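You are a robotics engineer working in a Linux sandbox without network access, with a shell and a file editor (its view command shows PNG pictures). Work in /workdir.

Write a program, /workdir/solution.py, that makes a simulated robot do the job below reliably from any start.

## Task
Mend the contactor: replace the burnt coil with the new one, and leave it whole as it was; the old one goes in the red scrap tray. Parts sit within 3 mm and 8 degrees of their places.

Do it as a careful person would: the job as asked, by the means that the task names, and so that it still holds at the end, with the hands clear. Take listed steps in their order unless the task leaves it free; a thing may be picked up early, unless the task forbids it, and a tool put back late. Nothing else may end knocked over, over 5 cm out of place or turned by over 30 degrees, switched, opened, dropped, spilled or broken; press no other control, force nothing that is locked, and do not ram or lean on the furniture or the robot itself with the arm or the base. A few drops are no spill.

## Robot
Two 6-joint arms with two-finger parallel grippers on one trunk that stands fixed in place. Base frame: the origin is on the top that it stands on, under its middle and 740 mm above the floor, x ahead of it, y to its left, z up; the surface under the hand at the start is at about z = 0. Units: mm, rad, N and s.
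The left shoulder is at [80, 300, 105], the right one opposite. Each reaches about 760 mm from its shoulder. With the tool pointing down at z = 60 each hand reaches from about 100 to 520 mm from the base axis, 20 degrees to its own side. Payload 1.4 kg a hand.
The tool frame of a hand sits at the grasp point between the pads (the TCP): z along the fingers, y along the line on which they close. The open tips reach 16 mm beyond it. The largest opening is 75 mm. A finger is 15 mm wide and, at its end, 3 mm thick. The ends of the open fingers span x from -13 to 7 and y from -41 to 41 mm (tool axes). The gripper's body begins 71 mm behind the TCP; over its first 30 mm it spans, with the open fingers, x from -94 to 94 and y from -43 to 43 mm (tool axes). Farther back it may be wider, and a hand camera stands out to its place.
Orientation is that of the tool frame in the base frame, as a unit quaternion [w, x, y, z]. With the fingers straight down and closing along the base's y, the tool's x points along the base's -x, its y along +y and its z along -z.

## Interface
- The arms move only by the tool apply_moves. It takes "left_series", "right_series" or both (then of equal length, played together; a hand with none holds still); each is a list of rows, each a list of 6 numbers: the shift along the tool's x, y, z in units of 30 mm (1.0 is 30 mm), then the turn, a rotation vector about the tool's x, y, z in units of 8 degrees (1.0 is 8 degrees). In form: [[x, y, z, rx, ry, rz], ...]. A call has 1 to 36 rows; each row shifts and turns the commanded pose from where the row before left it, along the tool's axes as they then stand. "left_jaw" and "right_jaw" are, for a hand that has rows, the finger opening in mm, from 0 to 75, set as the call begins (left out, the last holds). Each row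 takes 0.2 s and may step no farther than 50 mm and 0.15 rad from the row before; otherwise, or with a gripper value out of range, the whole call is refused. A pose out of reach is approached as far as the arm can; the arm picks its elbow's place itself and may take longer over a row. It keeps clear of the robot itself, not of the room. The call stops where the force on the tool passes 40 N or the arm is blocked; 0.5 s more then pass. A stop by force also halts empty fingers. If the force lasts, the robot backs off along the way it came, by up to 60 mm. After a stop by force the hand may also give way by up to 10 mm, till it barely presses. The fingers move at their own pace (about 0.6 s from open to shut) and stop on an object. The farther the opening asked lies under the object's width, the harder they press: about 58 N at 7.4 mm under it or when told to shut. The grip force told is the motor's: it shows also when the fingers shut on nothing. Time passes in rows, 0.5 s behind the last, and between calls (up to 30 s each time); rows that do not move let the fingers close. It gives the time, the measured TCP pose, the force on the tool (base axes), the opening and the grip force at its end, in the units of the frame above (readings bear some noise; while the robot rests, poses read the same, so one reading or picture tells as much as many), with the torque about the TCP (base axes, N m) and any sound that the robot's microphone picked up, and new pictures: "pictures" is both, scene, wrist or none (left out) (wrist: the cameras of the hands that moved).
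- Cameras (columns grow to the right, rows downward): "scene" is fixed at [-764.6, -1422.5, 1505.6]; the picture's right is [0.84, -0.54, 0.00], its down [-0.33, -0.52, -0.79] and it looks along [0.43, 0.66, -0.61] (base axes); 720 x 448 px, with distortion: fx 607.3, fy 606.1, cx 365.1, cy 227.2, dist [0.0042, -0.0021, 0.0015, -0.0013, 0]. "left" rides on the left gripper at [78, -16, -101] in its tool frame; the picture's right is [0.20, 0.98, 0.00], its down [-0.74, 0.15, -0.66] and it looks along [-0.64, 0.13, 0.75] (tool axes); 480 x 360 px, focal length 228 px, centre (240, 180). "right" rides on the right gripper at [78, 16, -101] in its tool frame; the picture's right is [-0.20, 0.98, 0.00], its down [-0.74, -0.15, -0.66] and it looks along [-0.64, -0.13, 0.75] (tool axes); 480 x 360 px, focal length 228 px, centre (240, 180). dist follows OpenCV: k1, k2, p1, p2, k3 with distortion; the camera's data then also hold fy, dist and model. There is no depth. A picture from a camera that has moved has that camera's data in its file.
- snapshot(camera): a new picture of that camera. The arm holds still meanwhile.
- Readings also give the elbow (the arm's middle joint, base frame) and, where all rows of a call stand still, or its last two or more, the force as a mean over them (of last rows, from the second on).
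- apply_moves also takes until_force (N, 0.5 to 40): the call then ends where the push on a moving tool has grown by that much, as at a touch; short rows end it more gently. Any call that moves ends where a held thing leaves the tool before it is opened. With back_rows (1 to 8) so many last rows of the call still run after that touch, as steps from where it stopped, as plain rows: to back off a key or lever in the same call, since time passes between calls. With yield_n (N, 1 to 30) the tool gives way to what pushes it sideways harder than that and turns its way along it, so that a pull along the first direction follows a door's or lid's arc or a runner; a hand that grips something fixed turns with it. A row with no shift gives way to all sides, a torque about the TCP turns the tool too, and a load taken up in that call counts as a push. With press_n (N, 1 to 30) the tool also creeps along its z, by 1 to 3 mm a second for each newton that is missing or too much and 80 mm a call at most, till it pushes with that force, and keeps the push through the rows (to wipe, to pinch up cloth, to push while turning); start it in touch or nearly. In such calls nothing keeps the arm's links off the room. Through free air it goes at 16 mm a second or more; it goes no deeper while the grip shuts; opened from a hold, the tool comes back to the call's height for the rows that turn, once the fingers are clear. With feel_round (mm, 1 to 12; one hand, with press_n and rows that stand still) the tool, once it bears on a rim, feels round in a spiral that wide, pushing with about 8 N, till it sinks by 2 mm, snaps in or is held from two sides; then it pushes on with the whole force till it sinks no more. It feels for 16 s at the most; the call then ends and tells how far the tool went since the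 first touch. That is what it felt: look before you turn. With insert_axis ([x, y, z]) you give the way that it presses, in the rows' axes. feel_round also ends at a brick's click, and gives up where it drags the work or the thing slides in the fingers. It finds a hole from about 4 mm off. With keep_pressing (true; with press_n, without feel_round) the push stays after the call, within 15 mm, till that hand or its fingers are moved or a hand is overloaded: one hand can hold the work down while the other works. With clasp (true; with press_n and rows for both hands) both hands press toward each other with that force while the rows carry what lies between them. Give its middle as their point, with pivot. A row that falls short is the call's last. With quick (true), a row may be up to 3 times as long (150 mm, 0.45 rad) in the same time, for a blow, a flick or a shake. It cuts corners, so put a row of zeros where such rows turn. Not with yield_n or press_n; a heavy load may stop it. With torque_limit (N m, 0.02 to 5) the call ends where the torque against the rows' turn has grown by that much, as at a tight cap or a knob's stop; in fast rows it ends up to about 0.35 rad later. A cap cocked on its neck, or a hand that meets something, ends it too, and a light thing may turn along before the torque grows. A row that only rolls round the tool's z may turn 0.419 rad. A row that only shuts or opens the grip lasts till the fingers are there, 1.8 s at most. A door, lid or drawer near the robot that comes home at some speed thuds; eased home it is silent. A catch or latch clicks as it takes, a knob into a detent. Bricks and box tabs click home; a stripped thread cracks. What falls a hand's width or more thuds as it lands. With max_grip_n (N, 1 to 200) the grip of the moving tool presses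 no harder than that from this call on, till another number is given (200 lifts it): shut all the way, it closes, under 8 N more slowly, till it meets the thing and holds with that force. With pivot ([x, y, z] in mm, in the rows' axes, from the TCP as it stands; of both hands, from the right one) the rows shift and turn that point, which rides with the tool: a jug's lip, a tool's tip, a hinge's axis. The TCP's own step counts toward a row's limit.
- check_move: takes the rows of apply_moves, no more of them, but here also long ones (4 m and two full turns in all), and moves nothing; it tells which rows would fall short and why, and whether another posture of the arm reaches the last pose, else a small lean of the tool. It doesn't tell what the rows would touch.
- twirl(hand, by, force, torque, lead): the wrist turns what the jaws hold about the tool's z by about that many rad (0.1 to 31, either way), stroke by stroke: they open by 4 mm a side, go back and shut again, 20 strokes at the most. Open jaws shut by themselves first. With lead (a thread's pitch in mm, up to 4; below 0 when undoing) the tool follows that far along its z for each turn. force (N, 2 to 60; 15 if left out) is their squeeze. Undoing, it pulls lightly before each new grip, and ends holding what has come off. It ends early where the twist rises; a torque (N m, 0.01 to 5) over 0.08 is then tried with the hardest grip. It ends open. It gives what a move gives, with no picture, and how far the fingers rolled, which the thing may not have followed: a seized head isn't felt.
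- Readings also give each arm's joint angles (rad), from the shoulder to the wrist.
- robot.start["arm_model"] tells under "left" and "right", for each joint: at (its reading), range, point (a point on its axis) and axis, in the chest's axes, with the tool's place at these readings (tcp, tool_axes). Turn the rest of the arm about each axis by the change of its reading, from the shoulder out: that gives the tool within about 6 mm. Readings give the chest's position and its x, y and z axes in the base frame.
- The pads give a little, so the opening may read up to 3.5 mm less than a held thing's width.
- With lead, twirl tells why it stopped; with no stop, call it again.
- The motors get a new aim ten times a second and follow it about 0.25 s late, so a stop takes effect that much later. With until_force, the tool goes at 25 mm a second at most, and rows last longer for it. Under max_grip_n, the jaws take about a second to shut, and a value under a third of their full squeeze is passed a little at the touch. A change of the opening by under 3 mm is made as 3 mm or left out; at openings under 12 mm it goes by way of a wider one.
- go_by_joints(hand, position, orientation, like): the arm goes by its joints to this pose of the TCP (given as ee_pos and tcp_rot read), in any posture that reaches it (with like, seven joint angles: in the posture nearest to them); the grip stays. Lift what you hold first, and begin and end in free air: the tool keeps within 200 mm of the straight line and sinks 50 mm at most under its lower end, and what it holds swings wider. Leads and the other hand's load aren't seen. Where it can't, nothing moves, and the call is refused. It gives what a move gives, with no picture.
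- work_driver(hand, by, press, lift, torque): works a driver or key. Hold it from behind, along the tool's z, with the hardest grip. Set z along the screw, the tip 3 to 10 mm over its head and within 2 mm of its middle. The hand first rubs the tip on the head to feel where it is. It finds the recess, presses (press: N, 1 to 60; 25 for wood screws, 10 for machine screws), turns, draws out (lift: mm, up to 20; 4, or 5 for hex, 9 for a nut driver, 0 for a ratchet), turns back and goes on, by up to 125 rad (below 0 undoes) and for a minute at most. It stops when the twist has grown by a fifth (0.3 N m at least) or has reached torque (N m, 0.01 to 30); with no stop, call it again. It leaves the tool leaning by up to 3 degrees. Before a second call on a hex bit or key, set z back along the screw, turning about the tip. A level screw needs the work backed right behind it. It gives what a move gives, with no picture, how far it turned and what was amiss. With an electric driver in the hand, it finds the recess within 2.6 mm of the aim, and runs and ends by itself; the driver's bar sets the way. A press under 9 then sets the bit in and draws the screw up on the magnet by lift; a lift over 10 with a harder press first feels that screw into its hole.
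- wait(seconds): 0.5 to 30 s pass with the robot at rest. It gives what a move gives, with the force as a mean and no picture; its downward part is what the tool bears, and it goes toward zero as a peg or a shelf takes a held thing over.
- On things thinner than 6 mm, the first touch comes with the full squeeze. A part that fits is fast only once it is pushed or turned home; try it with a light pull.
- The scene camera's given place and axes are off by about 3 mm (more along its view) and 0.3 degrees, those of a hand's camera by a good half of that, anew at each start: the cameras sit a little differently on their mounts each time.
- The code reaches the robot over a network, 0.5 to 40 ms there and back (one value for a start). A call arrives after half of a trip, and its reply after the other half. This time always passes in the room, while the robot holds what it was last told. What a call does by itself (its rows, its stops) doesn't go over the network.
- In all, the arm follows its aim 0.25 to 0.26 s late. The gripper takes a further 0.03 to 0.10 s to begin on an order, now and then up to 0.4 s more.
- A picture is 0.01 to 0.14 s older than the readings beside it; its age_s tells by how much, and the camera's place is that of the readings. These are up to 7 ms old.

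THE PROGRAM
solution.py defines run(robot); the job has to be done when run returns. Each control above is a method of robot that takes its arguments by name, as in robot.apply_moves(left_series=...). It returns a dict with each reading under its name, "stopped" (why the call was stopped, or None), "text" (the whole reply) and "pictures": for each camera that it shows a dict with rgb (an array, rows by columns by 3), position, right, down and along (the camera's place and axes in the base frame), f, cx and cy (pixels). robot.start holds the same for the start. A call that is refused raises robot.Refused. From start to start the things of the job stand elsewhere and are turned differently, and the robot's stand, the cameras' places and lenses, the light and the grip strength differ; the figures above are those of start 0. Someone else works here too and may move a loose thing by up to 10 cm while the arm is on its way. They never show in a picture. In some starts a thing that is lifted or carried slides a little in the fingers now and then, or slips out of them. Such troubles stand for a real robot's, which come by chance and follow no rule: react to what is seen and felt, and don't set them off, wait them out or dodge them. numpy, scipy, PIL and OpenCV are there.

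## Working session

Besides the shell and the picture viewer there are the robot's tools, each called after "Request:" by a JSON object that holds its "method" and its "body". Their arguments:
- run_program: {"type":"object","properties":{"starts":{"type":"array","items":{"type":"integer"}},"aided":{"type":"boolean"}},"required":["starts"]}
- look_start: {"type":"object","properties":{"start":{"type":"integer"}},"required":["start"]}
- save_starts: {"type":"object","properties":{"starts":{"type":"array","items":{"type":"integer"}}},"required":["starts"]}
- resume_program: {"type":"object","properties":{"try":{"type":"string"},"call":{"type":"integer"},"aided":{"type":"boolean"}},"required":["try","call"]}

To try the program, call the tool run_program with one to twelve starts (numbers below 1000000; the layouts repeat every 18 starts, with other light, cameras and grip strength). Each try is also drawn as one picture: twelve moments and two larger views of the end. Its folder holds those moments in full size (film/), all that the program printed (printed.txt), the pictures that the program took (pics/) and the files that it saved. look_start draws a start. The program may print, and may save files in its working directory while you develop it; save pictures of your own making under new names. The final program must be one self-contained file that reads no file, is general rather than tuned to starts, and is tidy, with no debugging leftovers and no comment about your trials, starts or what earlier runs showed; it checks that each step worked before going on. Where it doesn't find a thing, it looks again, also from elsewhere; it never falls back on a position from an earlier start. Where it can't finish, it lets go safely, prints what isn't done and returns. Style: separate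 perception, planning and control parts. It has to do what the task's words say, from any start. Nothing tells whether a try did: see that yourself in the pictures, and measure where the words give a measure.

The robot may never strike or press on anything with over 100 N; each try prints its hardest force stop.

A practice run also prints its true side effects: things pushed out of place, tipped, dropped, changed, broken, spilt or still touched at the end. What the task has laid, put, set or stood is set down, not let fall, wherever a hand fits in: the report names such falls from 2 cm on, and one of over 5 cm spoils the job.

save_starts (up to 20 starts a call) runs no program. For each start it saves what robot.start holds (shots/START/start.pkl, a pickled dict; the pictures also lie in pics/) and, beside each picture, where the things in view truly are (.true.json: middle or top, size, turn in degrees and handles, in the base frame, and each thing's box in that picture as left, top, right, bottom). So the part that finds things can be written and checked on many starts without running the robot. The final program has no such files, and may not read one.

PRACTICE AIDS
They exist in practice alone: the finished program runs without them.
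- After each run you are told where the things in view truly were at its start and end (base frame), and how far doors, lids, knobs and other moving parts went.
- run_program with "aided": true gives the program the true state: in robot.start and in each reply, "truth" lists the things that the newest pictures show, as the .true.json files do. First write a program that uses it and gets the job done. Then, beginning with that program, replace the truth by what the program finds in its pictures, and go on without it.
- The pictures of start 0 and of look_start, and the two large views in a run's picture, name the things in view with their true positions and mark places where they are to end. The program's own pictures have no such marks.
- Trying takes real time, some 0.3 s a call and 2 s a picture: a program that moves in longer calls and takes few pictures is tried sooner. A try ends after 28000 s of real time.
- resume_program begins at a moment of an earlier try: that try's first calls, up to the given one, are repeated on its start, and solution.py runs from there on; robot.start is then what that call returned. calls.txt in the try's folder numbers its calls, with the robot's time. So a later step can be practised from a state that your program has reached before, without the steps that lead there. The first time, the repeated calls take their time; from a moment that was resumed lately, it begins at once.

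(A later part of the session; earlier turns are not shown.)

```bash
cd /workdir && cat src/3_planning.py src/4_control.py
```

```text
# =============================================================================
# Planning
# =============================================================================

# grip: the tool's pose in the part's frame; target: where the part is to go; final: whether
# that is its destination, or a stop on the bench from which another grip takes it on.
Plan = namedtuple('Plan', 'cost hand grip width target final')


def gaps(points, bodies):
    """For each point, a lower bound on its distance from the nearest of some bodies."""
    points = np.asarray(points, np.float32)
    least = np.full(points.shape[:-1], np.inf, np.float32)
    for body in bodies:
        local = apply(inv(body.pose).astype(np.float32), points.reshape(-1, 3)).T
        for planes in body.shape.bulk:
            gap = (planes[:, :3] @ local + planes[:, 3:]).max(0) - body.slack
            least = np.minimum(least, gap.reshape(least.shape))
    return least


def hand_outline(opening, load=None, load_pose=None):
    """Balls (x, y, z, radius in the tool frame) that outline a hand and what it holds."""
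    gripper = gripper_shape(opening)
    points = [np.unique(gripper.corners, axis=0), lattice((-90, -46, -64), (8, 46, -64), 33)]
    if load is not None:
        points.append(apply(load_pose, lattice(SHAPES[load].low, SHAPES[load].high, 35)))
    balls = [(80, 0, -105, 30), (40, 0, -112, 20), (-44, 0, -120, 42), (-44, 0, -170, 45)]
    return np.r_[np.pad(np.vstack(points), ((0, 0), (0, 1))), balls]


def clearance(arm, joints, outline, bodies, floor=0):
    """How far the hand and the forearm stay from some bodies and from the floor level."""
    tool, points, _ = arm.chain(joints)
    share = np.linspace(0, 1, 5)[:, None]
    forearm = points[..., 2:3, :] * (1 - share) + points[..., 3:4, :] * share
    centres = np.concatenate([apply(tool, outline[:, :3]), forearm], -2)
    room = np.minimum(gaps(centres, bodies), centres[..., 2] - floor)
    return (room - np.r_[outline[:, 3], [45] * 5]).min(-1)


def between(knots, count):
    """Evenly spaced postures on the straight pieces between knots (the second last axis)."""
    share = np.arange(1, count + 1)[:, None] / count
    pieces = knots[..., :-1, None, :] * (1 - share) + knots[..., 1:, None, :] * share
    return np.concatenate([knots[..., :1, :], pieces.reshape(knots.shape[:-2] + (-1, 6))], -2)


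def route(arm, start, goal, outline, bodies, floor=0):
    """A path of postures from start to goal that keeps clear of some bodies."""
    def rate(vias):
        ends = np.ones((len(vias), 1, 1))
        paths = between(np.concatenate([ends * start, vias, ends * goal], 1), 12)
        clear = clearance(arm, paths, outline, bodies, floor)
        steps = (np.linalg.norm(np.diff(arm.tool(paths)[..., :3, 3], axis=1), axis=2)
                 + 60 * np.linalg.norm(np.diff(paths, axis=1), axis=2))
        tight = np.maximum(0, 32 - np.minimum(clear[:, 1:], clear[:, :-1]))
        return (steps * (1 + (tight / 9) ** 2)).sum(1), paths, clear

    ends = arm.tool(np.array([start, goal]))
    level = ends[:, 2, 3].max() - ends[:, 2, 3]
    seeds = [between(np.array([start, goal]), 3)[1:3]]
    for extra in (0, 20, 50):
        vias, room = arm.solve(np.array([raised(*pair) for pair in zip(ends, level + extra)]))
        seeds += [vias] * bool(room.min() > .02)
    vias, random = np.array(seeds), np.random.default_rng(0)
    for spread in (.3, .25, .2, .15, .1, .07, .05, .03):
        costs, paths, clear = rate(vias)
        best = costs.argmin()
        if clear[best].min() >= min(24, clear[best, 0] - 1, clear[best, -1] - 1):
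            break
        shaken = vias[best] + spread * random.normal(size=(60, 2, 6)) * (1, 1, 1, 1, .5, 1)
        vias = np.r_[vias[best][None], shaken.clip(*(arm.limits + (.06, -.06)).T)]
    if clear[best].min() < min(6, clear[best, 0] - 4, clear[best, -1] - 4):
        raise Trouble('there is no clear way for the arm')
    return paths[best]


def open_height(name):
    """How far over its grip open fingers are well clear of a part."""
    return SHAPES[name].high[2] - PARTS[name].grip + 16 + 26


def jaw_gap(width):
    """The opening with which the fingers go round something of that width."""
    return int(min(75, width + 22))


class Planner:
    """Chooses hands, grips and places."""

    CARRY = 30
    OVER_TRAY = 62

    def __init__(self, world, hands):
        self.world, self.hands = world, hands

    def obstacles(self, hand, *but, resting=False):
        """What a hand has to keep clear of; the other arm is where it is, or at rest."""
        bodies = self.world.bodies(*but) + [Body(MAST, slack=6)]
        for other in self.hands.values():
            if other is not hand:
                bodies += other.bodies(35, self.rest(other) if resting else None)
        return bodies

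    @staticmethod
    def rest(hand):
        """The posture in which an arm is out of the way."""
        position = hand.arm.foot + (150, 105 * HANDS[hand.side], 185)
        return hand.arm.solve(pointing_down(position, 0, .35))[0]

    @staticmethod
    def lookout(hand, inward):
        """The posture from which a hand's camera looks over the bench, turned inward."""
        side = HANDS[hand.side]
        position = hand.arm.foot + (170 * np.cos(inward / 4), -side * 170 * np.sin(inward / 4), 185)
        return hand.arm.solve(pointing_down(position, -side * inward, .3))[0]

    def route(self, hand, goal, floor=0):
        outline = hand_outline(round(hand.opening), hand.load, hand.load_pose)
        return route(hand.arm, hand.joints, goal, outline, self.obstacles(hand), floor)

    def heights(self, name, place):
        """How high over its grip the hand comes and goes: with open fingers, and with the part."""
        laden = {'contactor': PARTS[name].gates[0], 'scrap tray': self.OVER_TRAY}
        laden = laden.get(place, self.CARRY)
        return max(laden, open_height(name)), laden

    def grips(self, name):
        """The ways to hold a part, as (cost, grip, width)."""
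        part = PARTS[name]
        ways = [(0, part.width), (np.pi, part.width)]
        if 'coil' in name:
            ways += [(yaw, 2 * part.shape.high[0]) for yaw in (-np.pi / 2, np.pi / 2)]
        return [(abs(tilt - 15) / 12, pointing_down((0, 0, part.grip), yaw, np.radians(tilt)), width)
                for yaw, width in ways for tilt in range(0, 41, 5)]

    def strain(self, hand, name, grip, width, frames, place):
        """How awkward it is to hold a part at some poses and over them; inf where impossible."""
        tools = np.array([raised(frames @ grip, z) for z in (0, self.heights(name, place)[0] + 6)])
        joints, room = hand.arm.solve(tools)
        cost, usable = np.full(len(frames), np.inf), room.min(0) > .03
        if usable.any():
            joints, room = joints[:, usable], room[:, usable].min(0)
            clear = clearance(hand.arm, joints, hand_outline(jaw_gap(width)),
                              self.obstacles(hand, name, place, resting=True), -40).min(0)
            reach = np.linalg.norm(frames[usable, :3, 3] - hand.arm.foot, axis=1)
            cost[usable] = np.where(clear > 2, (
                10 * np.maximum(0, .25 - room) + np.maximum(0, 30 - clear) ** 2 / 120
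                + np.abs(joints[0, :, 5]) / 2 + np.abs(reach - 290) / 100
                + np.maximum(0, 210 - reach) / 20), np.inf)
        return cost

    def options(self, name, frames, place):
        """The hands and grips that can serve one of some poses, as plans, best first."""
        plans = []
        for hand, (cost, grip, width) in product(self.hands.values(), self.grips(name)):
            if place != 'contactor' or width == PARTS[name].width:
                costs = cost + self.strain(hand, name, grip, width, frames, place)
                plans.append(Plan(costs.min(), hand, grip, width, frames[costs.argmin()], True))
        return sorted((plan for plan in plans if plan.cost < np.inf), key=lambda plan: plan.cost)

    def targets(self, name, place):
        """The poses in which a part may end in the contactor or in the tray."""
        if place == 'contactor':
            frames = turns((0, 180) if 'coil' in name else (0,))
            return self.world.seat(name) @ np.array(frames)
        return raised(self.world.pose(place), TRAY_FLOOR) @ np.array(turns(range(0, 360, 30)))

    def spots(self, name):
        """Free poses for a part on the bench round the contactor, and what each costs."""
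        middle = self.world.calibration.contactor[:3, 3]
        places = middle + grid(30, 11)
        distance = np.linalg.norm(places - middle, axis=1)
        bodies = self.world.bodies(name) + [Body(MAST, slack=70)]
        free = gaps(places + (0, 0, 8), bodies) - np.hypot(*SHAPES[name].high[:2])
        cost = distance / 100 + np.maximum(0, 45 - free) / 15
        for hand in self.hands.values():
            free = np.minimum(free, np.linalg.norm(places - hand.arm.foot, axis=1) - 150)
        for other in set(self.world.loose) & set(PARTS) - {name}:
            apart = np.linalg.norm(places - self.world.loose[other][:3, 3], axis=1)
            cost += np.maximum(0, (170 if other == 'new coil' else 120) - apart) / 10
        keep = (free > 15) & (distance < 330) & (places[:, 0] > 60)
        stances = turns(range(0, 360, 30))
        frames = [upright(*place) @ stance for place in places[keep] for stance in stances]
        return np.array(frames).reshape(-1, 4, 4), np.repeat(cost[keep], len(stances))

    def transfers(self, name, place):
        """Plans for taking a part to the 'bench', 'scrap tray' or 'contactor', best first."""
        source = 'contactor' if name in self.world.seated else 'bench'
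        pickups = self.options(name, self.world.pose(name)[None], source)
        plans, onward = [], []
        if place != 'bench':
            frames = self.targets(name, place)
            for pickup in pickups:
                if place != 'contactor' or pickup.width == PARTS[name].width:
                    costs = self.strain(pickup.hand, name, pickup.grip, pickup.width, frames, place)
                    plans.append(pickup._replace(cost=pickup.cost + costs.min(),
                                                 target=frames[costs.argmin()]))
            onward = self.options(name, frames, place)[:1]
        if place == 'bench' or onward and min([plan.cost for plan in plans], default=99) > 13:
            frames, costs = self.spots(name)
            for plan in onward:
                costs = costs + plan.cost + 5 + self.strain(
                    plan.hand, name, plan.grip, plan.width, frames, 'bench')
            for hand in self.hands.values():
                for pickup in [plan for plan in pickups if plan.hand is hand][:2]:
                    total = costs + self.strain(hand, name, pickup.grip, pickup.width, frames, 'bench')
                    for _ in range(2):
                        target = frames[total.argmin()]
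                        plans.append(pickup._replace(cost=pickup.cost + total.min(), target=target,
                                                     final=not onward))
                        total[np.linalg.norm(frames[:, :3, 3] - target[:3, 3], axis=1) < 70] = np.inf
        return sorted((plan for plan in plans if plan.cost < np.inf), key=lambda plan: plan.cost)


# =============================================================================
# Control
# =============================================================================

class Slipped(Trouble):
    """The held part has left the fingers."""


class Hand:
    """One arm and its gripper. Postures and poses are true ones, not the motors' readings."""

    FRICTION = np.radians([.26, .5, .5, .4, .4, .38])   # how far a command has to lead its joint
    LANDING = np.radians(.12)                           # how far off a joint comes to rest
    WEIGHTS = np.array([45, 45, 45, 1, 1, .4])          # what counts in a pose's error

    def __init__(self, robot, side, calibration):
        self.robot, self.side, self.calibration = robot, side, calibration
        self.arm = Kinematics(robot.start, side)
        self.heard = ''
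        self._read(robot.start)
        self.mount = inv(self.arm.tool(self.reading)) @ reported_camera(robot.start['pictures'][side])
        self.command, self.friction, self.sag = self.reading.copy(), self.FRICTION.copy(), np.zeros(6)
        self.load, self.load_pose, self.load_width = None, None, 0

    def _read(self, reply):
        self.reading = np.array(reply[f'{self.side}_joint angles'])[JOINTS]
        self.opening = reply[f'{self.side}_grip_width']
        self.squeeze = reply[f'{self.side}_finger_force']
        self.force = np.array(reply[f'{self.side}_force'])
        self.heard += str(reply.get('heard') or '')

    @property
    def joints(self):
        return self.reading + self.calibration.joint_errors(self.side)

    @property
    def pose(self):
        return self.arm.tool(self.joints)

    @property
    def held_pose(self):
        return self.pose @ self.load_pose

    def bodies(self, slack, joints=None):
        """The arm, the gripper and what it holds, as they are or in another posture."""
        joints = self.joints if joints is None else joints
        tool = self.arm.tool(joints)
        bodies = [Body(self.arm.links(joints), slack=slack),
                  Body(gripper_shape(round(self.opening)), tool, slack)]
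        if self.load is not None:
            bodies.append(Body(SHAPES[self.load], tool @ self.load_pose, slack + 1))
        return bodies

    # ---- talking to the robot

    def _rows(self, commands):
        tools = self.arm.tool(np.array([self.command, *commands]))
        steps = inv(tools[:-1]) @ tools[1:]
        return np.c_[steps[:, :3, 3] / 30, rotvec(steps[:, :3, :3]) / np.radians(8)].tolist()

    def _paced(self, commands, pace):
        """Commands respaced into rows of at most pace mm, which start and end gently."""
        commands = np.array([self.command, *commands])
        rows = np.array(self._rows(commands[1:]))
        effort = np.maximum(np.linalg.norm(rows[:, :3], axis=1) * 30 / pace,
                            np.linalg.norm(rows[:, 3:], axis=1) * 1.3)
        marks = np.r_[0, np.cumsum(effort + 1e-9)]
        count = int(marks[-1]) + 3
        speeds = np.minimum(1, np.minimum(np.arange(count), np.arange(count)[::-1]) / 3 + 1 / 3)
        at = np.cumsum(speeds) / speeds.sum() * marks[-1]
        return np.transpose([np.interp(at, marks, joint) for joint in commands.T])

    def _send(self, commands, **options):
        """Play commands, row by row. Tells whether they ran to their end."""
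        commands = np.array([*commands, commands[-1]])
        for first in range(0, len(commands), 36):
            batch, before = commands[first:first + 36], self.reading
            try:
                reply = self.robot.apply_moves(**{f'{self.side}_series': self._rows(batch)}, **options)
            except self.robot.Refused as refusal:
                raise Trouble(f'a move was refused: {refusal}') from refusal
            self._read(reply)
            self.calibration.loosen(self.side, np.abs(self.reading - before))
            short = 'out of reach' in reply['text']
            if not (reply['stopped'] or short):
                self.command = batch[-1]
            elif 'on the row' in str(reply['stopped']):
                way = between(np.array([self.command, *batch]), 8)
                apart = self.arm.tool(way)[:, :3, 3] - self.arm.tool(self.reading)[:3, 3]
                self.command = way[np.linalg.norm(apart, axis=1).argmin()]
            else:
                self.command = self.reading.copy()
            if self.load is not None and self.opening < self.load_width - 6:
                raise Slipped(f'the {self.load} slipped out of the fingers')
            if short:
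                raise Trouble(f'the {self.side} arm cannot go where it should')
            if reply['stopped']:
                return False
        return True

    def can_follow(self, path):
        """Whether the robot finds nothing in the way of its arm along a path."""
        commands = path[np.linspace(0, len(path) - 1, min(len(path), 30)).astype(int)]
        rows = self._rows(commands - self.calibration.joint_errors(self.side))
        return 'would fall short' not in self.robot.check_move(**{f'{self.side}_series': rows})['text']

    # ---- moving through free air

    def follow(self, path, pace=28, **options):
        """Follow a path, leading each joint by its friction. Tells whether nothing stopped it."""
        path = np.array([self.reading, *path - self.calibration.joint_errors(self.side)])
        leads = [np.zeros(6)]
        for step in np.diff(path, axis=0):
            leads.append(np.clip(leads[-1] + 5 * step / self.friction, -1, 1))
        commands = path[1:] + self.sag + leads[1:] * self.friction
        if not self._send(self._paced(commands, pace), **options):
            return False
        turned = np.abs(self.reading - path[0])
        error = (path[-1] - self.reading).clip(-.01, .01) * (np.abs(leads[-1]) > .95) * (turned > .003)
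        self.sag += error * np.where(turned.max() > .15, .55, .3)
        self.friction = np.clip(self.friction + .12 * error * leads[-1],
                                .6 * self.FRICTION, 1.8 * self.FRICTION)
        return True

    def line(self, target):
        """The postures on the straight way to a tool pose."""
        start = self.pose
        twist = twist_between(start, target, start[:3, 3])
        count = int(np.linalg.norm(twist[3:]) / 2 + np.linalg.norm(twist[:3]) / .02) + 1
        path, room = self.arm.solve(np.array(
            [twisted(start, twist * i / count, start[:3, 3]) for i in range(1, count + 1)]))
        if room.min() < 0:
            raise Trouble(f'the {self.side} arm does not reach there')
        return path

    def error(self, target):
        """The weighted twist to a tool pose, about the held part's foot or the grasp point."""
        point = (self.pose if self.load is None else self.held_pose)[:3, 3]
        return twist_between(self.pose, target, point) * self.WEIGHTS, point

    def miss(self, target):
        return np.linalg.norm(self.error(target)[0])

    def nudge(self, target):
        """Make a small correction with few joints, as each one that moves lands a little off."""
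        (error, point), (_, points, axes) = self.error(target), self.arm.chain(self.joints)
        effects = (np.c_[axes, np.cross(axes, point - points)] * self.WEIGHTS).T
        choices = []
        for used in list(product((0, 1), repeat=6))[1:]:
            step = np.linalg.lstsq(effects * used, error, rcond=1e-6)[0]
            cost = np.sum((effects @ step - error) ** 2) + np.sum((self.LANDING * effects * used) ** 2)
            choices.append((cost, step))
        step = min(choices, key=lambda choice: choice[0])[1]
        step = np.sign(step) * np.maximum(np.abs(step), 1.3 * self.LANDING) * (np.abs(step) > 1e-4)
        self.follow(self.joints + step[None], 6)

    def go(self, target, tolerance=2., pace=14):
        """Go straight to a tool pose, and correct till the readings agree."""
        for _ in range(4):
            if self.miss(target) < tolerance:
                break
            if self.miss(target) < 4:
                self.nudge(target)
            elif not self.follow(self.line(target), pace):
                raise Trouble(f'the {self.side} hand met something')

    # ---- moving in touch

    def feel_down(self, target):
        """Go down to a tool pose, ready to stop at a touch. Tells whether the way was free."""
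        for force in (6, 9):
            height = self.pose[2, 3]
            if self.follow(self.line(target), 5, until_force=force):
                break
            if self.pose[2, 3] > height - 2 and force > 6:
                break
        return self.pose[2, 3] < target[2, 3] + 4

    def shift(self, *offsets, pace=5):
        """Move the command through some offsets from where it is, whether or not the hand follows."""
        tool = self.arm.tool(self.command)
        commands, room = self.arm.solve(np.array([upright(*offset) @ tool for offset in offsets]))
        if room.min() < 0:
            raise Trouble(f'the {self.side} arm does not reach there')
        return self._send(self._paced(commands, pace))

    def bear_down(self, lag=5, most=25):
        """Sink till the hand stays behind its command: what it holds then rests on something."""
        height = self.pose[2, 3]
        for sunk in range(4, most + lag + 4, 4):
            self.shift((0, 0, -4))
            if sunk - (height - self.pose[2, 3]) >= lag:
                return True
        return False

    def wiggle(self, radius):
        """Circle the command, out to a radius and back, so that a part finds its way in."""
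        share = np.linspace(0, 1, 37)[1:]
        reach = radius * np.minimum(1, 2.5 * np.minimum(share, 1 - share))
        self.shift(*np.c_[reach * np.cos(19 * share), reach * np.sin(19 * share), 0 * share], pace=4)

    def relax(self):
        """Stop pushing, and stay there."""
        self._send(self._paced([self.reading + self.sag], 6))

    # ---- the fingers

    def set_jaw(self, opening):
        self._send([self.command] * 3, **{f'{self.side}_jaw': float(opening)})

    def grasp(self, name, frame, width):
        """Close on a part at a pose, which that centres and squares between the pads."""
        self.set_jaw(width - 10)
        if abs(self.opening - width + 1) > 3.5 or self.squeeze < 8:
            raise Trouble(f'the fingers did not close on the {name}')
        held = inv(self.pose) @ frame
        across = held[:3, np.abs(held[1, :3]).argmax()]
        square = np.r_[np.cross(across * np.sign(across[1]), (0, 1, 0)), 0, -held[1, 3], 0]
        self.load, self.load_width = name, self.opening
        self.load_pose = twisted(held, square, np.array([0, held[1, 3], 0]))

    def release(self):
        """Open the fingers. Gives the pose in which the part was left."""
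        self.relax()
        frame, self.load = self.held_pose, None
        self.set_jaw(jaw_gap(self.load_width))
        return frame
```

```bash
cd /workdir && cat src/5_job.py; cat dev/build.sh; cat dev/shim.py; cat dev/hooks.py
```

```text
# =============================================================================
# The job
# =============================================================================

STEPS = (('cover', 'bench'), ('contact carrier', 'bench'), ('armature', 'bench'),
         ('burnt coil', 'scrap tray'), ('new coil', 'contactor'), ('armature', 'contactor'),
         ('contact carrier', 'contactor'), ('cover', 'contactor'))


class Job:
    """Takes the contactor apart and puts it together again, checking each step."""

    def __init__(self, robot):
        self.robot, self.world = robot, World()
        self.hands = {side: Hand(robot, side, self.world.calibration) for side in HANDS}
        self.eyes = Eyes(robot, self.world, self.hands)
        self.planner = Planner(self.world, self.hands)

    # ---- getting about

    def travel(self, hand, goal, floor=0):
        if np.abs(goal - hand.joints).max() > .04:
            if not hand.follow(self.planner.route(hand, goal, floor)):
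                raise Trouble(f'the {hand.side} hand met something')

    def travel_to(self, hand, tool):
        goal, room = hand.arm.solve(tool)
        if room < 0:
            raise Trouble(f'the {hand.side} arm does not reach there')
        self.travel(hand, goal)

    def park(self, but=None):
        for hand in self.hands.values():
            if hand is not but:
                self.travel(hand, self.planner.rest(hand))

    # ---- finding things

    def survey(self):
        """Find the leaflet, the contactor, the tray and the new coil."""
        eyes, pictures = self.eyes, self.robot.start['pictures']
        eyes.find_leaflet([eyes.view(name, picture) for name, picture in pictures.items()])
        for inward in (.9, .3, 1.3):
            for hand in self.hands.values():
                self.travel(hand, self.planner.lookout(hand, inward), floor=110)
            pictures = {name: self.robot.snapshot(camera=name)['pictures'][name] for name in pictures}
            views = [eyes.view(name, picture) for name, picture in pictures.items()]
            if 'leaflet' not in self.world.loose:
                eyes.find_leaflet(views)
            if eyes.find_contactor(views):
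                break
        else:
            raise Trouble('the contactor is nowhere to be seen')
        views = [eyes.view(name, picture) for name, picture in pictures.items()]
        eyes.find_leaflet(views)
        for name in ('scrap tray', 'new coil'):
            if not eyes.find(name, views, self.world.calibration.contactor[:3, 3], 420):
                self.hunt(name)

    def hunt(self, name):
        """Look all over the bench for a thing, from one place after another."""
        middle = self.world.calibration.contactor[:3, 3]
        for inward, hand in product((.9, 1.35, .1, -.6), self.hands.values()):
            self.park(but=hand)
            self.travel(hand, self.planner.lookout(hand, inward))
            views = [self.eyes.view(hand.side), self.eyes.view('scene')]
            if self.eyes.find(name, views, middle, 450):
                return
        raise Trouble(f'the {name} is nowhere to be seen')

    def look_at(self, hand, name):
        """See where a thing is now. Tells by how much that is off where it was taken to be."""
        before, view = self.world.pose(name), self.eyes.view(hand.side)
        if name in self.world.seated:
            if not view.anchored:
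                raise Trouble('the contactor does not show where it should')
        elif not self.eyes.find_again(name, view):
            self.hunt(name)
            return np.inf
        twist = twist_between(before, self.world.pose(name), before[:3, 3])
        return np.linalg.norm(twist * (60, 60, 60, 1, 1, 1))

    # ---- taking a part

    def approach(self, name, place):
        """Bring the best hand, open, over a part, wherever that is by then. Gives the plan."""
        source = 'contactor' if name in self.world.seated else 'bench'
        height = self.planner.heights(name, source)[0]
        for _ in range(6):
            for plan in self.planner.transfers(name, place)[:8]:
                hand, tool = plan.hand, self.world.pose(name) @ plan.grip
                self.park(but=hand)
                ends = [raised(frame @ plan.grip, z) for frame in (self.world.pose(name), plan.target)
                        for z in (height, 0, height)]
                goals = hand.arm.solve(np.array(ends))[0]
                if hand.can_follow(np.r_[self.planner.route(hand, goals[0])[::3], between(goals, 3)]):
                    break
            else:
                raise Trouble(f'no hand can take the {name} to the {place}')
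            if abs(hand.opening - jaw_gap(plan.width)) > 3:
                hand.set_jaw(jaw_gap(plan.width))
            self.travel(hand, goals[0])
            if self.look_at(hand, name) < 20:
                return plan
        raise Trouble(f'the {name} does not stay in one place')

    def take(self, name, place):
        """Pick a part up, ready for its way to a place. Gives the plan."""
        source = 'contactor' if name in self.world.seated else 'bench'
        plan = self.approach(name, place)
        hand, (clear, carry) = plan.hand, self.planner.heights(name, source)
        tool = self.world.pose(name) @ plan.grip
        hand.go(raised(tool, min(hand.pose[2, 3] - tool[2, 3], clear)), 3)
        if not hand.feel_down(tool):
            raise Trouble(f'the fingers met something on their way round the {name}')
        if self.look_at(hand, name) > 8:
            raise Trouble(f'the {name} has moved')
        tool = self.world.pose(name) @ plan.grip
        hand.go(tool, 1.6)
        hand.grasp(name, self.world.pose(name), plan.width)
        self.world.lift_out(name)
        if name == 'cover' and source == 'contactor':
            self.unsnap(hand)
        self.draw_up(hand, tool, carry, source == 'contactor')
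        return plan

    def unsnap(self, hand):
        """Pull the cover up, harder and harder, till its catches let go."""
        height, hand.heard = hand.pose[2, 3], ''
        for _ in range(18):
            hand.shift((0, 0, 4))
            if 'pop' in hand.heard or hand.pose[2, 3] > height + 10:
                return
            if hand.force[2] < -34:
                break
        raise Trouble('the cover does not come off')

    def draw_up(self, hand, tool, height, gently):
        """Rise straight from a tool pose."""
        start = hand.pose[2, 3] - tool[2, 3]
        for z in np.linspace(start, height, int(max(0, height - start) / 25) + 2 if gently else 2)[1:]:
            hand.go(raised(tool, z), 3, 8 if gently else 14)

    # ---- putting a part down

    def put_down(self, hand, target, place):
        """Set the held part down on the bench or in the tray, and see that it stands there."""
        name = hand.load
        clear, carry = self.planner.heights(name, place)
        self.travel_to(hand, raised(target, carry) @ inv(hand.load_pose))
        view = self.eyes.view(hand.side)
        self.eyes.measure_held(hand, view)
        if place == 'scrap tray':
            before = self.world.pose(place)
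            if not self.eyes.find_again(place, self.eyes.view(hand.side)):
                self.hunt(place)
            target = self.world.pose(place) @ inv(before) @ target
            self.travel_to(hand, raised(target, carry) @ inv(hand.load_pose))
        tool = target @ inv(hand.load_pose)
        hand.go(raised(tool, carry), 4)
        hand.feel_down(raised(tool, 3))
        if not hand.bear_down() or hand.held_pose[2, 3] > target[2, 3] + 9:
            raise Trouble(f'the {name} did not come to rest on the {place}')
        self.world.loose[name] = hand.release()
        hand.go(raised(hand.pose, clear), 6)
        on = (place,) if place == 'scrap tray' else ()
        if not self.eyes.find_again(name, self.eyes.view(hand.side), on):
            raise Trouble(f'the {name} does not show where it was set down')

    def line_up(self, hand, turn, height, tolerance):
        """Bring the held part over its seat, by what the camera shows of both."""
        for _ in range(7):
            view = self.eyes.view(hand.side)
            if self.eyes.measure_held(hand, view) < .25:
                raise Trouble(f'the {hand.load} does not show in the fingers')
            if not view.anchored and tolerance < 2:
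                raise Trouble(f'the seat of the {hand.load} does not show')
            now = hand.held_pose[2, 3] - self.world.seat(hand.load)[2, 3]
            goal = raised(self.world.seat(hand.load) @ turn, np.clip(now, height - 1.5, height + 3))
            goal = goal @ inv(hand.load_pose)
            if hand.miss(goal) < tolerance:
                return
            if hand.miss(goal) < 4:
                hand.nudge(goal)
            else:
                hand.go(goal, 3)
            tolerance *= 1.1

    def gap(self, hand):
        """How high the held part is over its seat."""
        self.eyes.measure_held(hand, self.eyes.view(hand.side))
        return hand.held_pose[2, 3] - self.world.seat(hand.load)[2, 3]

    def fit_in(self, hand, target):
        """Seat the held part in the contactor, and see that it sits there."""
        name = hand.load
        turn, gates = inv(self.world.seat(name)) @ target, PARTS[name].gates
        turn = upright(yaw=np.pi * (turn[0, 0] < 0))

        def tool(height):
            return raised(self.world.seat(name) @ turn, height) @ inv(hand.load_pose)

        self.travel_to(hand, tool(gates[0]))
        hand.heard = ''
        for attempt in range(5):
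            for gate, below in zip(gates, (*gates[1:], 2)):
                if attempt == 0 or below < self.gap(hand) + 2:
                    self.line_up(hand, turn, gate, 2.5 if gate == gates[0] else .9)
                    if not hand.feel_down(tool(below)):
                        break
            if self.settle(hand) and (name != 'cover' or self.snap(hand)):
                break
            hand.relax()
        else:
            raise Trouble(f'the {name} does not go into its seat')
        hand.release()
        self.world.seated += (name,)
        hand.go(raised(hand.pose, open_height(name)), 5)
        self.eyes.measure_seated(name, self.eyes.view(hand.side))

    def settle(self, hand):
        """Press the held part lightly toward its seat, wiggling if it hangs. Tells if it got there."""
        allowed = 3.4 if hand.load == 'cover' else 2.8
        for radius in (4, 7, 0):
            hand.bear_down()
            if self.gap(hand) < allowed:
                return True
            if radius:
                hand.wiggle(radius)
                hand.relax()
        return False

    def snap(self, hand):
        """Press the cover down, harder and harder. Tells whether its catches took."""
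        for _ in range(18):
            taken = 'snap' in hand.heard or 'click' in hand.heard
            hand.shift((0, 0, -4))
            if taken or hand.force[2] > 33:
                break
        return 'snap' in hand.heard or 'click' in hand.heard

    def bring(self, name, place):
        while True:
            plan = self.take(name, place)
            if place == 'contactor' and plan.final:
                self.fit_in(plan.hand, plan.target)
            else:
                self.put_down(plan.hand, plan.target, place if plan.final else 'bench')
            if plan.final:
                return

    def work(self):
        self.survey()
        for name, place in STEPS:
            self.bring(name, place)
        self.park()


def run(robot):
    Job(robot).work()
cd /workdir && cat src/[1-9]_*.py > dev/core.py
"""development wrapper: logs calls, estimates against the truth, and overlays"""
import sys,time,pickle,traceback,os,functools
sys.path.insert(0,'/workdir/dev')
import numpy as np, cv2
import core as c, show
np.set_printoptions(precision=2,suppress=True,linewidth=200)
NAMES={'cover':'contactor cover','armature':'steel armature','scrap tray':'red scrap tray','leaflet':'contactor leaflet'}
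class S: log=None; n=0; t=0; truth={}; pic=0; job=None; depth=0; draw=True
def log(*a):
    print(f'[{S.n:3d} t{S.t:6.1f}]','  '*S.depth,*a,file=S.log,flush=True)
def save_state():
    j=S.job
    if j is None: return
    os.makedirs('st',exist_ok=True)
    pickle.dump((j.world,{k:{a:b for a,b in vars(h).items() if a!='robot'} for k,h in j.hands.items()}),open(f'st/{S.n}.pkl','wb'))
def load_job(robot,run,n):
    S.log=open('log.txt','w'); install(); S.n=n; robot=Robot(robot)
    world,hands=pickle.load(open(f'/workdir/runs/{run}/st/{n}.pkl','rb'))
    j=c.Job.__new__(c.Job); j.robot,j.world,j.hands=robot,world,{}
    for k,d in hands.items():
        h=c.Hand.__new__(c.Hand); vars(h).update(d); h.robot=robot; j.hands[k]=h
    j.eyes=c.Eyes(robot,world,j.hands); j.planner=c.Planner(world,j.hands); S.job=j
    return j
class Robot:
    def __init__(s,r):
        s.r=r; s.start=r.start; s.Refused=r.Refused; s.note(r.start)
    def note(s,rep):
        if 'time' in rep: S.t=rep['time']
        for t in rep.get('truth') or []:
            if 'centre' in t: S.truth[t['name']]=(S.n,t)
    def __getattr__(s,name):
        f=getattr(s.r,name)
        def g(**k):
            save_state(); S.n+=1
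            try: rep=f(**k)
            except s.r.Refused as e:
                log('REFUSED',name,e); raise
            s.note(rep)
            if name=='apply_moves':
                h='left' if 'left_series' in k else 'right'; rows=np.array(k[h+'_series'])
                opts={a:b for a,b in k.items() if 'series' not in a}
                log(f'move {h} {len(rows)}r d={rows[:,:3].sum(0)*30} {opts or ""} -> {np.array(rep[h+"_ee_pos"])} F{np.array(rep[h+"_force"])} w{rep[h+"_grip_width"]} g{rep[h+"_finger_force"]}',
                    ('HEARD '+str(rep['heard'])) if rep.get('heard') else '', ('STOP '+str(rep['stopped'])) if rep['stopped'] else '', 'REACH' if 'out of reach' in rep['text'] else '')
            elif name=='check_move':
                if 'short' in rep['text']: log('check',rep['text'][:300])
            elif name=='snapshot':
                cam=k['camera']; S.pic=S.n
                log('snapshot',cam)
            else: log(name,k,rep.get('text','')[:200])
            return rep
        return g
def err(name,T):
    t=S.truth.get(NAMES.get(name,name))
    if not t or t[0]<S.pic: return ''
    t=t[1]; ctr=c.apply(T,c.SHAPES[name].centre)
    dy=(np.degrees(c.heading(T))-t['yaw']-90+45)%90-45
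    return f'ERR {ctr-np.array(t["centre"])} yaw {dy:.1f}'
def desc(T):
    return f'{T[:3,3]} yaw {np.degrees(c.heading(T)):.1f} tilt {np.degrees(np.arccos(min(1,abs(T[2,2])))):.1f}'
def overlay(tag,view,items):
    if not S.draw: return
    os.makedirs('ov',exist_ok=True)
    cv2.imwrite(f'ov/{S.n:03d}_{tag.replace(" ","_")}.jpg',show.draw(view,items,2),[cv2.IMWRITE_JPEG_QUALITY,88])
def hook(cls,name,after=None,before=False):
    f=getattr(cls,name)
    @functools.wraps(f)
    def g(self,*a,**k):
        if before:
            log('>',name,*[x for x in a if isinstance(x,(str,int,float))],*[x.side for x in a if isinstance(x,c.Hand)]); S.depth+=1
        try: r=f(self,*a,**k)
        except c.Trouble as e:
            if before and not getattr(e,'logged',0): log('TROUBLE',repr(e)); e.logged=1
            raise
        finally:
            if before: S.depth-=1
        if after: after(self,r,*a,**k)
        return r
    setattr(cls,name,g)
def install():
    exec(open('/workdir/dev/hooks.py').read(),globals())
def run(robot):
    S.log=open('log.txt','w'); install(); t0=time.process_time()
    try: c.run(Robot(robot))
    except Exception:
        tb=traceback.format_exc(); log(tb); print(tb.strip().split('\n')[-1])
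    print(f'calls {S.n} time {S.t:.0f} cpu {time.process_time()-t0:.0f}')
for _n in [n for n,v in vars(c.Job).items() if callable(v) and not n.startswith('_') and n not in('travel_to',)]:
    hook(c.Job,_n,before=True)
for _n in ('go','feel_down','bear_down','grasp','release'):
    if hasattr(c.Hand,_n): hook(c.Hand,_n,before=True)
_track=c.track
def track(view,shape,guess,doubt,others=(),*a,**k):
    m=_track(view,shape,guess,doubt,others,*a,**k); S.last=(view,shape,guess,m,others); return m
c.track=track
_upd=c.Calibration.update
def upd(self,J,tw,info):
    r=_upd(self,J,tw,info); S.upd=(tw,r); return r
c.Calibration.update=upd
def a_view(self,view,name,picture=None):
    w=self.world
    if w.contactor_found:
        b=w.contactor(); m=c.fit(view,b.shape,b.pose,c.scatter(.001,.1),w.bodies('contactor'),(1.5,))
        tw,ok=getattr(S,'upd',None) or (np.zeros(6),None); S.upd=None
        log(f'view {name} anchored={view.anchored} q={m.quality:.2f} n={m.support:.0f} innov {np.degrees(tw[:3])} {tw[3:]} {ok} C={desc(b.pose)}')
        overlay('view_'+name,view,[(b.shape,b.pose,w.bodies('contactor'))])
hook(c.Eyes,'view',a_view)
_locate=c.locate
def locate(views,shape,middle,radius,stances,others=(),*a,**k):
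    s=_locate(views,shape,middle,radius,stances,others,*a,**k)
    name=([n for n,v in c.SHAPES.items() if v is shape]+['contactor'])[0]
    if s is None: log('locate',name,radius,'None')
    else:
        log(f'locate {name} r{radius} merit {s.merit:.1f} score {s.score:.2f} q {s.match.quality:.2f} n {s.match.support:.0f} {desc(s.match.pose)}',err(name,s.match.pose) if name in c.SHAPES else '')
        overlay('loc_'+name,s.view,[(shape,s.match.pose,others)])
    return s
c.locate=locate
def a_held(self,q,hand,view,*a,**k):
    view,shape,guess,m,others=S.last; tw=c.twist_between(guess,m.pose,c.apply(guess,shape.centre))
    rel=c.inv(self.world.calibration.contactor)@m.pose
    log(f'held {hand.load} q {m.quality:.2f} n {m.support:.0f} change {np.degrees(tw[:3])} {tw[3:]} rel {rel[:3,3]} {np.degrees(c.rotvec(rel[:3,:3]))}',err(hand.load,m.pose))
    overlay('held_'+hand.load,view,[(shape,m.pose,others)])
hook(c.Eyes,'measure_held',a_held)
def a_seated(self,r,name,view,*a,**k):
    view,shape,guess,m,others=S.last; rel=c.inv(guess)@m.pose
    log(f'seated {name} q {m.quality:.2f} n {m.support:.0f} rel {rel[:3,3]} {np.degrees(c.rotvec(rel[:3,:3]))}',err(name,m.pose))
    overlay('seated_'+name,view,[(shape,m.pose,others)])
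hook(c.Eyes,'measure_seated',a_seated)
def a_tr(self,plans,name,place,*a,**k):
    for p in plans[:2]:
        log(f'plan {name}->{place} cost {p.cost:.1f} {p.hand.side} w{p.width} grip-tilt {np.degrees(np.arccos(-p.grip[2,2])):.0f} final={p.final} target {desc(p.target)}')
hook(c.Planner,'transfers',a_tr)
S.moves=[]
_send=c.Hand._send
def send(self,commands,**o):
    r0,c0=self.reading.copy(),self.command.copy()
    try: return _send(self,commands,**o)
    finally:
        S.moves.append(dict(n=S.n,side=self.side,r0=r0,c0=c0,cmds=np.array(commands),c1=self.command.copy(),r1=self.reading.copy(),opt=o,load=self.load,fr=getattr(self,'friction',np.zeros((2,6))).copy()))
        pickle.dump(S.moves,open('moves.pkl','wb'))
c.Hand._send=send
def a_init(self,r,*a): S.job=self
hook(c.Job,'__init__',a_init)
for _n in ('nudge','wiggle'): hook(c.Hand,_n,before=True)
_View=c.View.__init__
def vinit(self,picture,camera,blockers,*a):
    _View(self,picture,camera,blockers,*a); self.picture=picture
c.View.__init__=vinit
def keep_view(self,view,name,picture=None):
    os.makedirs('vw',exist_ok=True)
    pic={k:v for k,v in view.picture.items() if k!='rgb'}; pic['png']=cv2.imencode('.png',np.asarray(view.picture['rgb']))[1]
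    pickle.dump(dict(pic=pic,camera=view.camera,blockers=[(np.array(b.shape.planes),b.shape.materials,b.pose,b.slack,[n for n,v in c.SHAPES.items() if v is b.shape]) for b in view.blockers],doubt=view.doubt,anchored=view.anchored,world=self.world,
        truth={k:t for k,(n,t) in S.truth.items() if n>=S.pic},hands={k:(h.pose,h.opening,h.load,h.load_pose) for k,h in self.hands.items()}),open(f'vw/{S.n:03d}_{name}.pkl','wb'))
hook(c.Eyes,'view',keep_view)
```

```bash
cd /workdir && ls runs | tail -20; cat dev/lg; for s in 9 10 11; do echo "=== $s"; tail -n 40 runs/014_start$s/log.txt | grep -v "^ *File\|^    \|Traceback" | tail -n 16 | cut -c1-220; done
```

```text
010_start3
011_start3
012_start20
012_start3
013_start0
013_start3
013_start4
013_start8
014_start0
014_start1
014_start10
014_start11
014_start12
014_start2
014_start4
014_start5
014_start6
014_start7
014_start8
014_start9
#!/bin/sh
# lg run from to : log lines between two call numbers
d=$(ls -d /workdir/runs/$1* | head -1)
awk -v a=$2 -v b=$3 '/^\[/{n=substr($0,2,index($0," t")-2)+0} n>=a&&n<=b' $d/log.txt | grep -v -E "snapshot|^ *(File|~|\^|try:|self\.|return)|> (go|nudge|travel|park|look_at)" | sed -E 's/ +/ /g; s/ t ?[0-9.]+\]/]/; s/ C=.*//; s/anchored=/a=/; s/ \{.until_force.: ([0-9]+)\}/ uf\1/' | cut -c1-${4:-200}
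=== 9
[123 t 235.3]          plan armature->contactor cost 3.7 left w20 grip-tilt 20 final=True target [307.57  49.79  55.5 ] yaw 0.6 tilt 0.0
[123 t 235.3]          > park
[123 t 235.3]            > travel right
[125 t 237.7]          move left 4r d=[ 0.  0. -0.] {'left_jaw': 42.0} -> [300.5  51.1 101.9] F[-0.3  0.  -0.8] w42.0 g0.0   
[125 t 237.7]          > travel left
[126 t 241.4]            move left 16r d=[  91.58 -248.12   16.42]  -> [ 153.5 -155.1   65.6] F[ 0.9 -3.5  1. ] w42.0 g0.0   
[126 t 241.4]          > look_at armature left
[127 t 241.4]            snapshot left
[127 t 241.4]            view left anchored=True q=0.73 n=227 innov [0.12 0.16 0.  ] [ 0.03  0.07 -1.1 ] True C=[307.49  49.76   0.  ] yaw 0.6 tilt 0.0
[127 t 241.4]            locate armature r25 merit 5.4 score 2.19 q 0.67 n 114 [ 162.   -159.16    0.23] yaw -30.3 tilt 0.0 ERR [ 8.99 -5.16 -0.27] yaw -0.3
[127 t 241.4]        > go 3
[127 t 241.4]        > feel_down
[128 t 244.9]          move left 13r d=[ 7.51  5.17 45.39] {'until_force': 6} -> [ 156.9 -154.7   30.2] F[-0.4 -0.4  0.7] w42.0 g0.0   
[128 t 244.9]        TROUBLE Trouble('the fingers met something on their way round the armature')
core.Trouble: the fingers met something on their way round the armature

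=== 10
[ 37 t  80.5]          plan contact carrier->bench cost 5.2 left w36 grip-tilt 15 final=True target [177.85 -93.69   0.  ] yaw -60.0 tilt 0.0
[ 37 t  80.5]          plan contact carrier->bench cost 5.4 left w36 grip-tilt 20 final=True target [177.85 -93.69   0.  ] yaw -60.0 tilt 0.0
[ 37 t  80.5]          > park
[ 37 t  80.5]            > travel right
[ 39 t  82.6]          move left 4r d=[0. 0. 0.] {'left_jaw': 58.0} -> [349.7 343.8 142.7] F[ 0.7  0.6 -1.2] w57.6 g0.0   
[ 39 t  82.6]          > travel left
[ 40 t  86.5]            move left 17r d=[  32.67 -305.56  -18.2 ]  -> [296.6  39.  159.5] F[ 1.1 -0.9  1.3] w57.6 g0.2   
[ 40 t  86.5]          > look_at contact carrier left
[ 41 t  86.5]            snapshot left
[ 41 t  86.5]            view left anchored=True q=0.85 n=266 innov [-0.01  0.29 -0.08] [0.21 0.97 1.05] True C=[297.91  56.3    0.  ] yaw 1.5 tilt 0.0
[ 41 t  86.5]        > go 3
[ 41 t  86.5]        > feel_down
[ 42 t  90.7]          move left 16r d=[19.86  2.9  61.28] {'until_force': 6} -> [297.3  37.  102.1] F[0.1 1.5 0.7] w57.6 g0.0   
[ 42 t  90.7]        TROUBLE Trouble('the fingers met something on their way round the contact carrier')
core.Trouble: the fingers met something on their way round the contact carrier

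=== 11
[157 t 276.3]            > travel left
[159 t 278.6]          move right 4r d=[-0.  0.  0.] {'right_jaw': 75.0} -> [ 198.3 -189.1  150. ] F[-0.2 -0.6 -0.4] w74.9 g0.0   
[159 t 278.6]          > travel right
[160 t 283.2]            move right 20r d=[-318.64 -171.    108.82]  -> [ 386.5 -476.7  134.7] F[ 1.2 -0.6  0.9] w74.9 g0.0   
[160 t 283.2]          > look_at cover right
[161 t 283.2]            snapshot right
[161 t 283.2]            view right anchored=False q=0.00 n=0 innov [0. 0. 0.] [0. 0. 0.] None C=[ 187.07 -202.56    0.  ] yaw -0.8 tilt 0.0
[161 t 283.2]            locate cover r25 merit 6.8 score 2.03 q 0.86 n 360 [ 369.9  -470.86    0.91] yaw -60.2 tilt 0.9 ERR [-16.88  -6.23   0.96] yaw -1.2
[161 t 283.2]        > go 3
[161 t 283.2]          > nudge
[162 t 285.1]            move right 5r d=[6.45 2.81 2.5 ]  -> [ 385.6 -473.5  133.1] F[-0.4 -0.3 -0.4] w74.9 g0.1   
[162 t 285.1]        > feel_down
[163 t 289.7]          move right 20r d=[23.59 -4.3  74.43] {'until_force': 6} -> [ 387.4 -473.3   59. ] F[ 0.6 -0.1  1.1] w74.9 g0.1   
[163 t 289.7]        TROUBLE Trouble('the fingers met something on their way round the cover')
core.Trouble: the fingers met something on their way round the cover
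```

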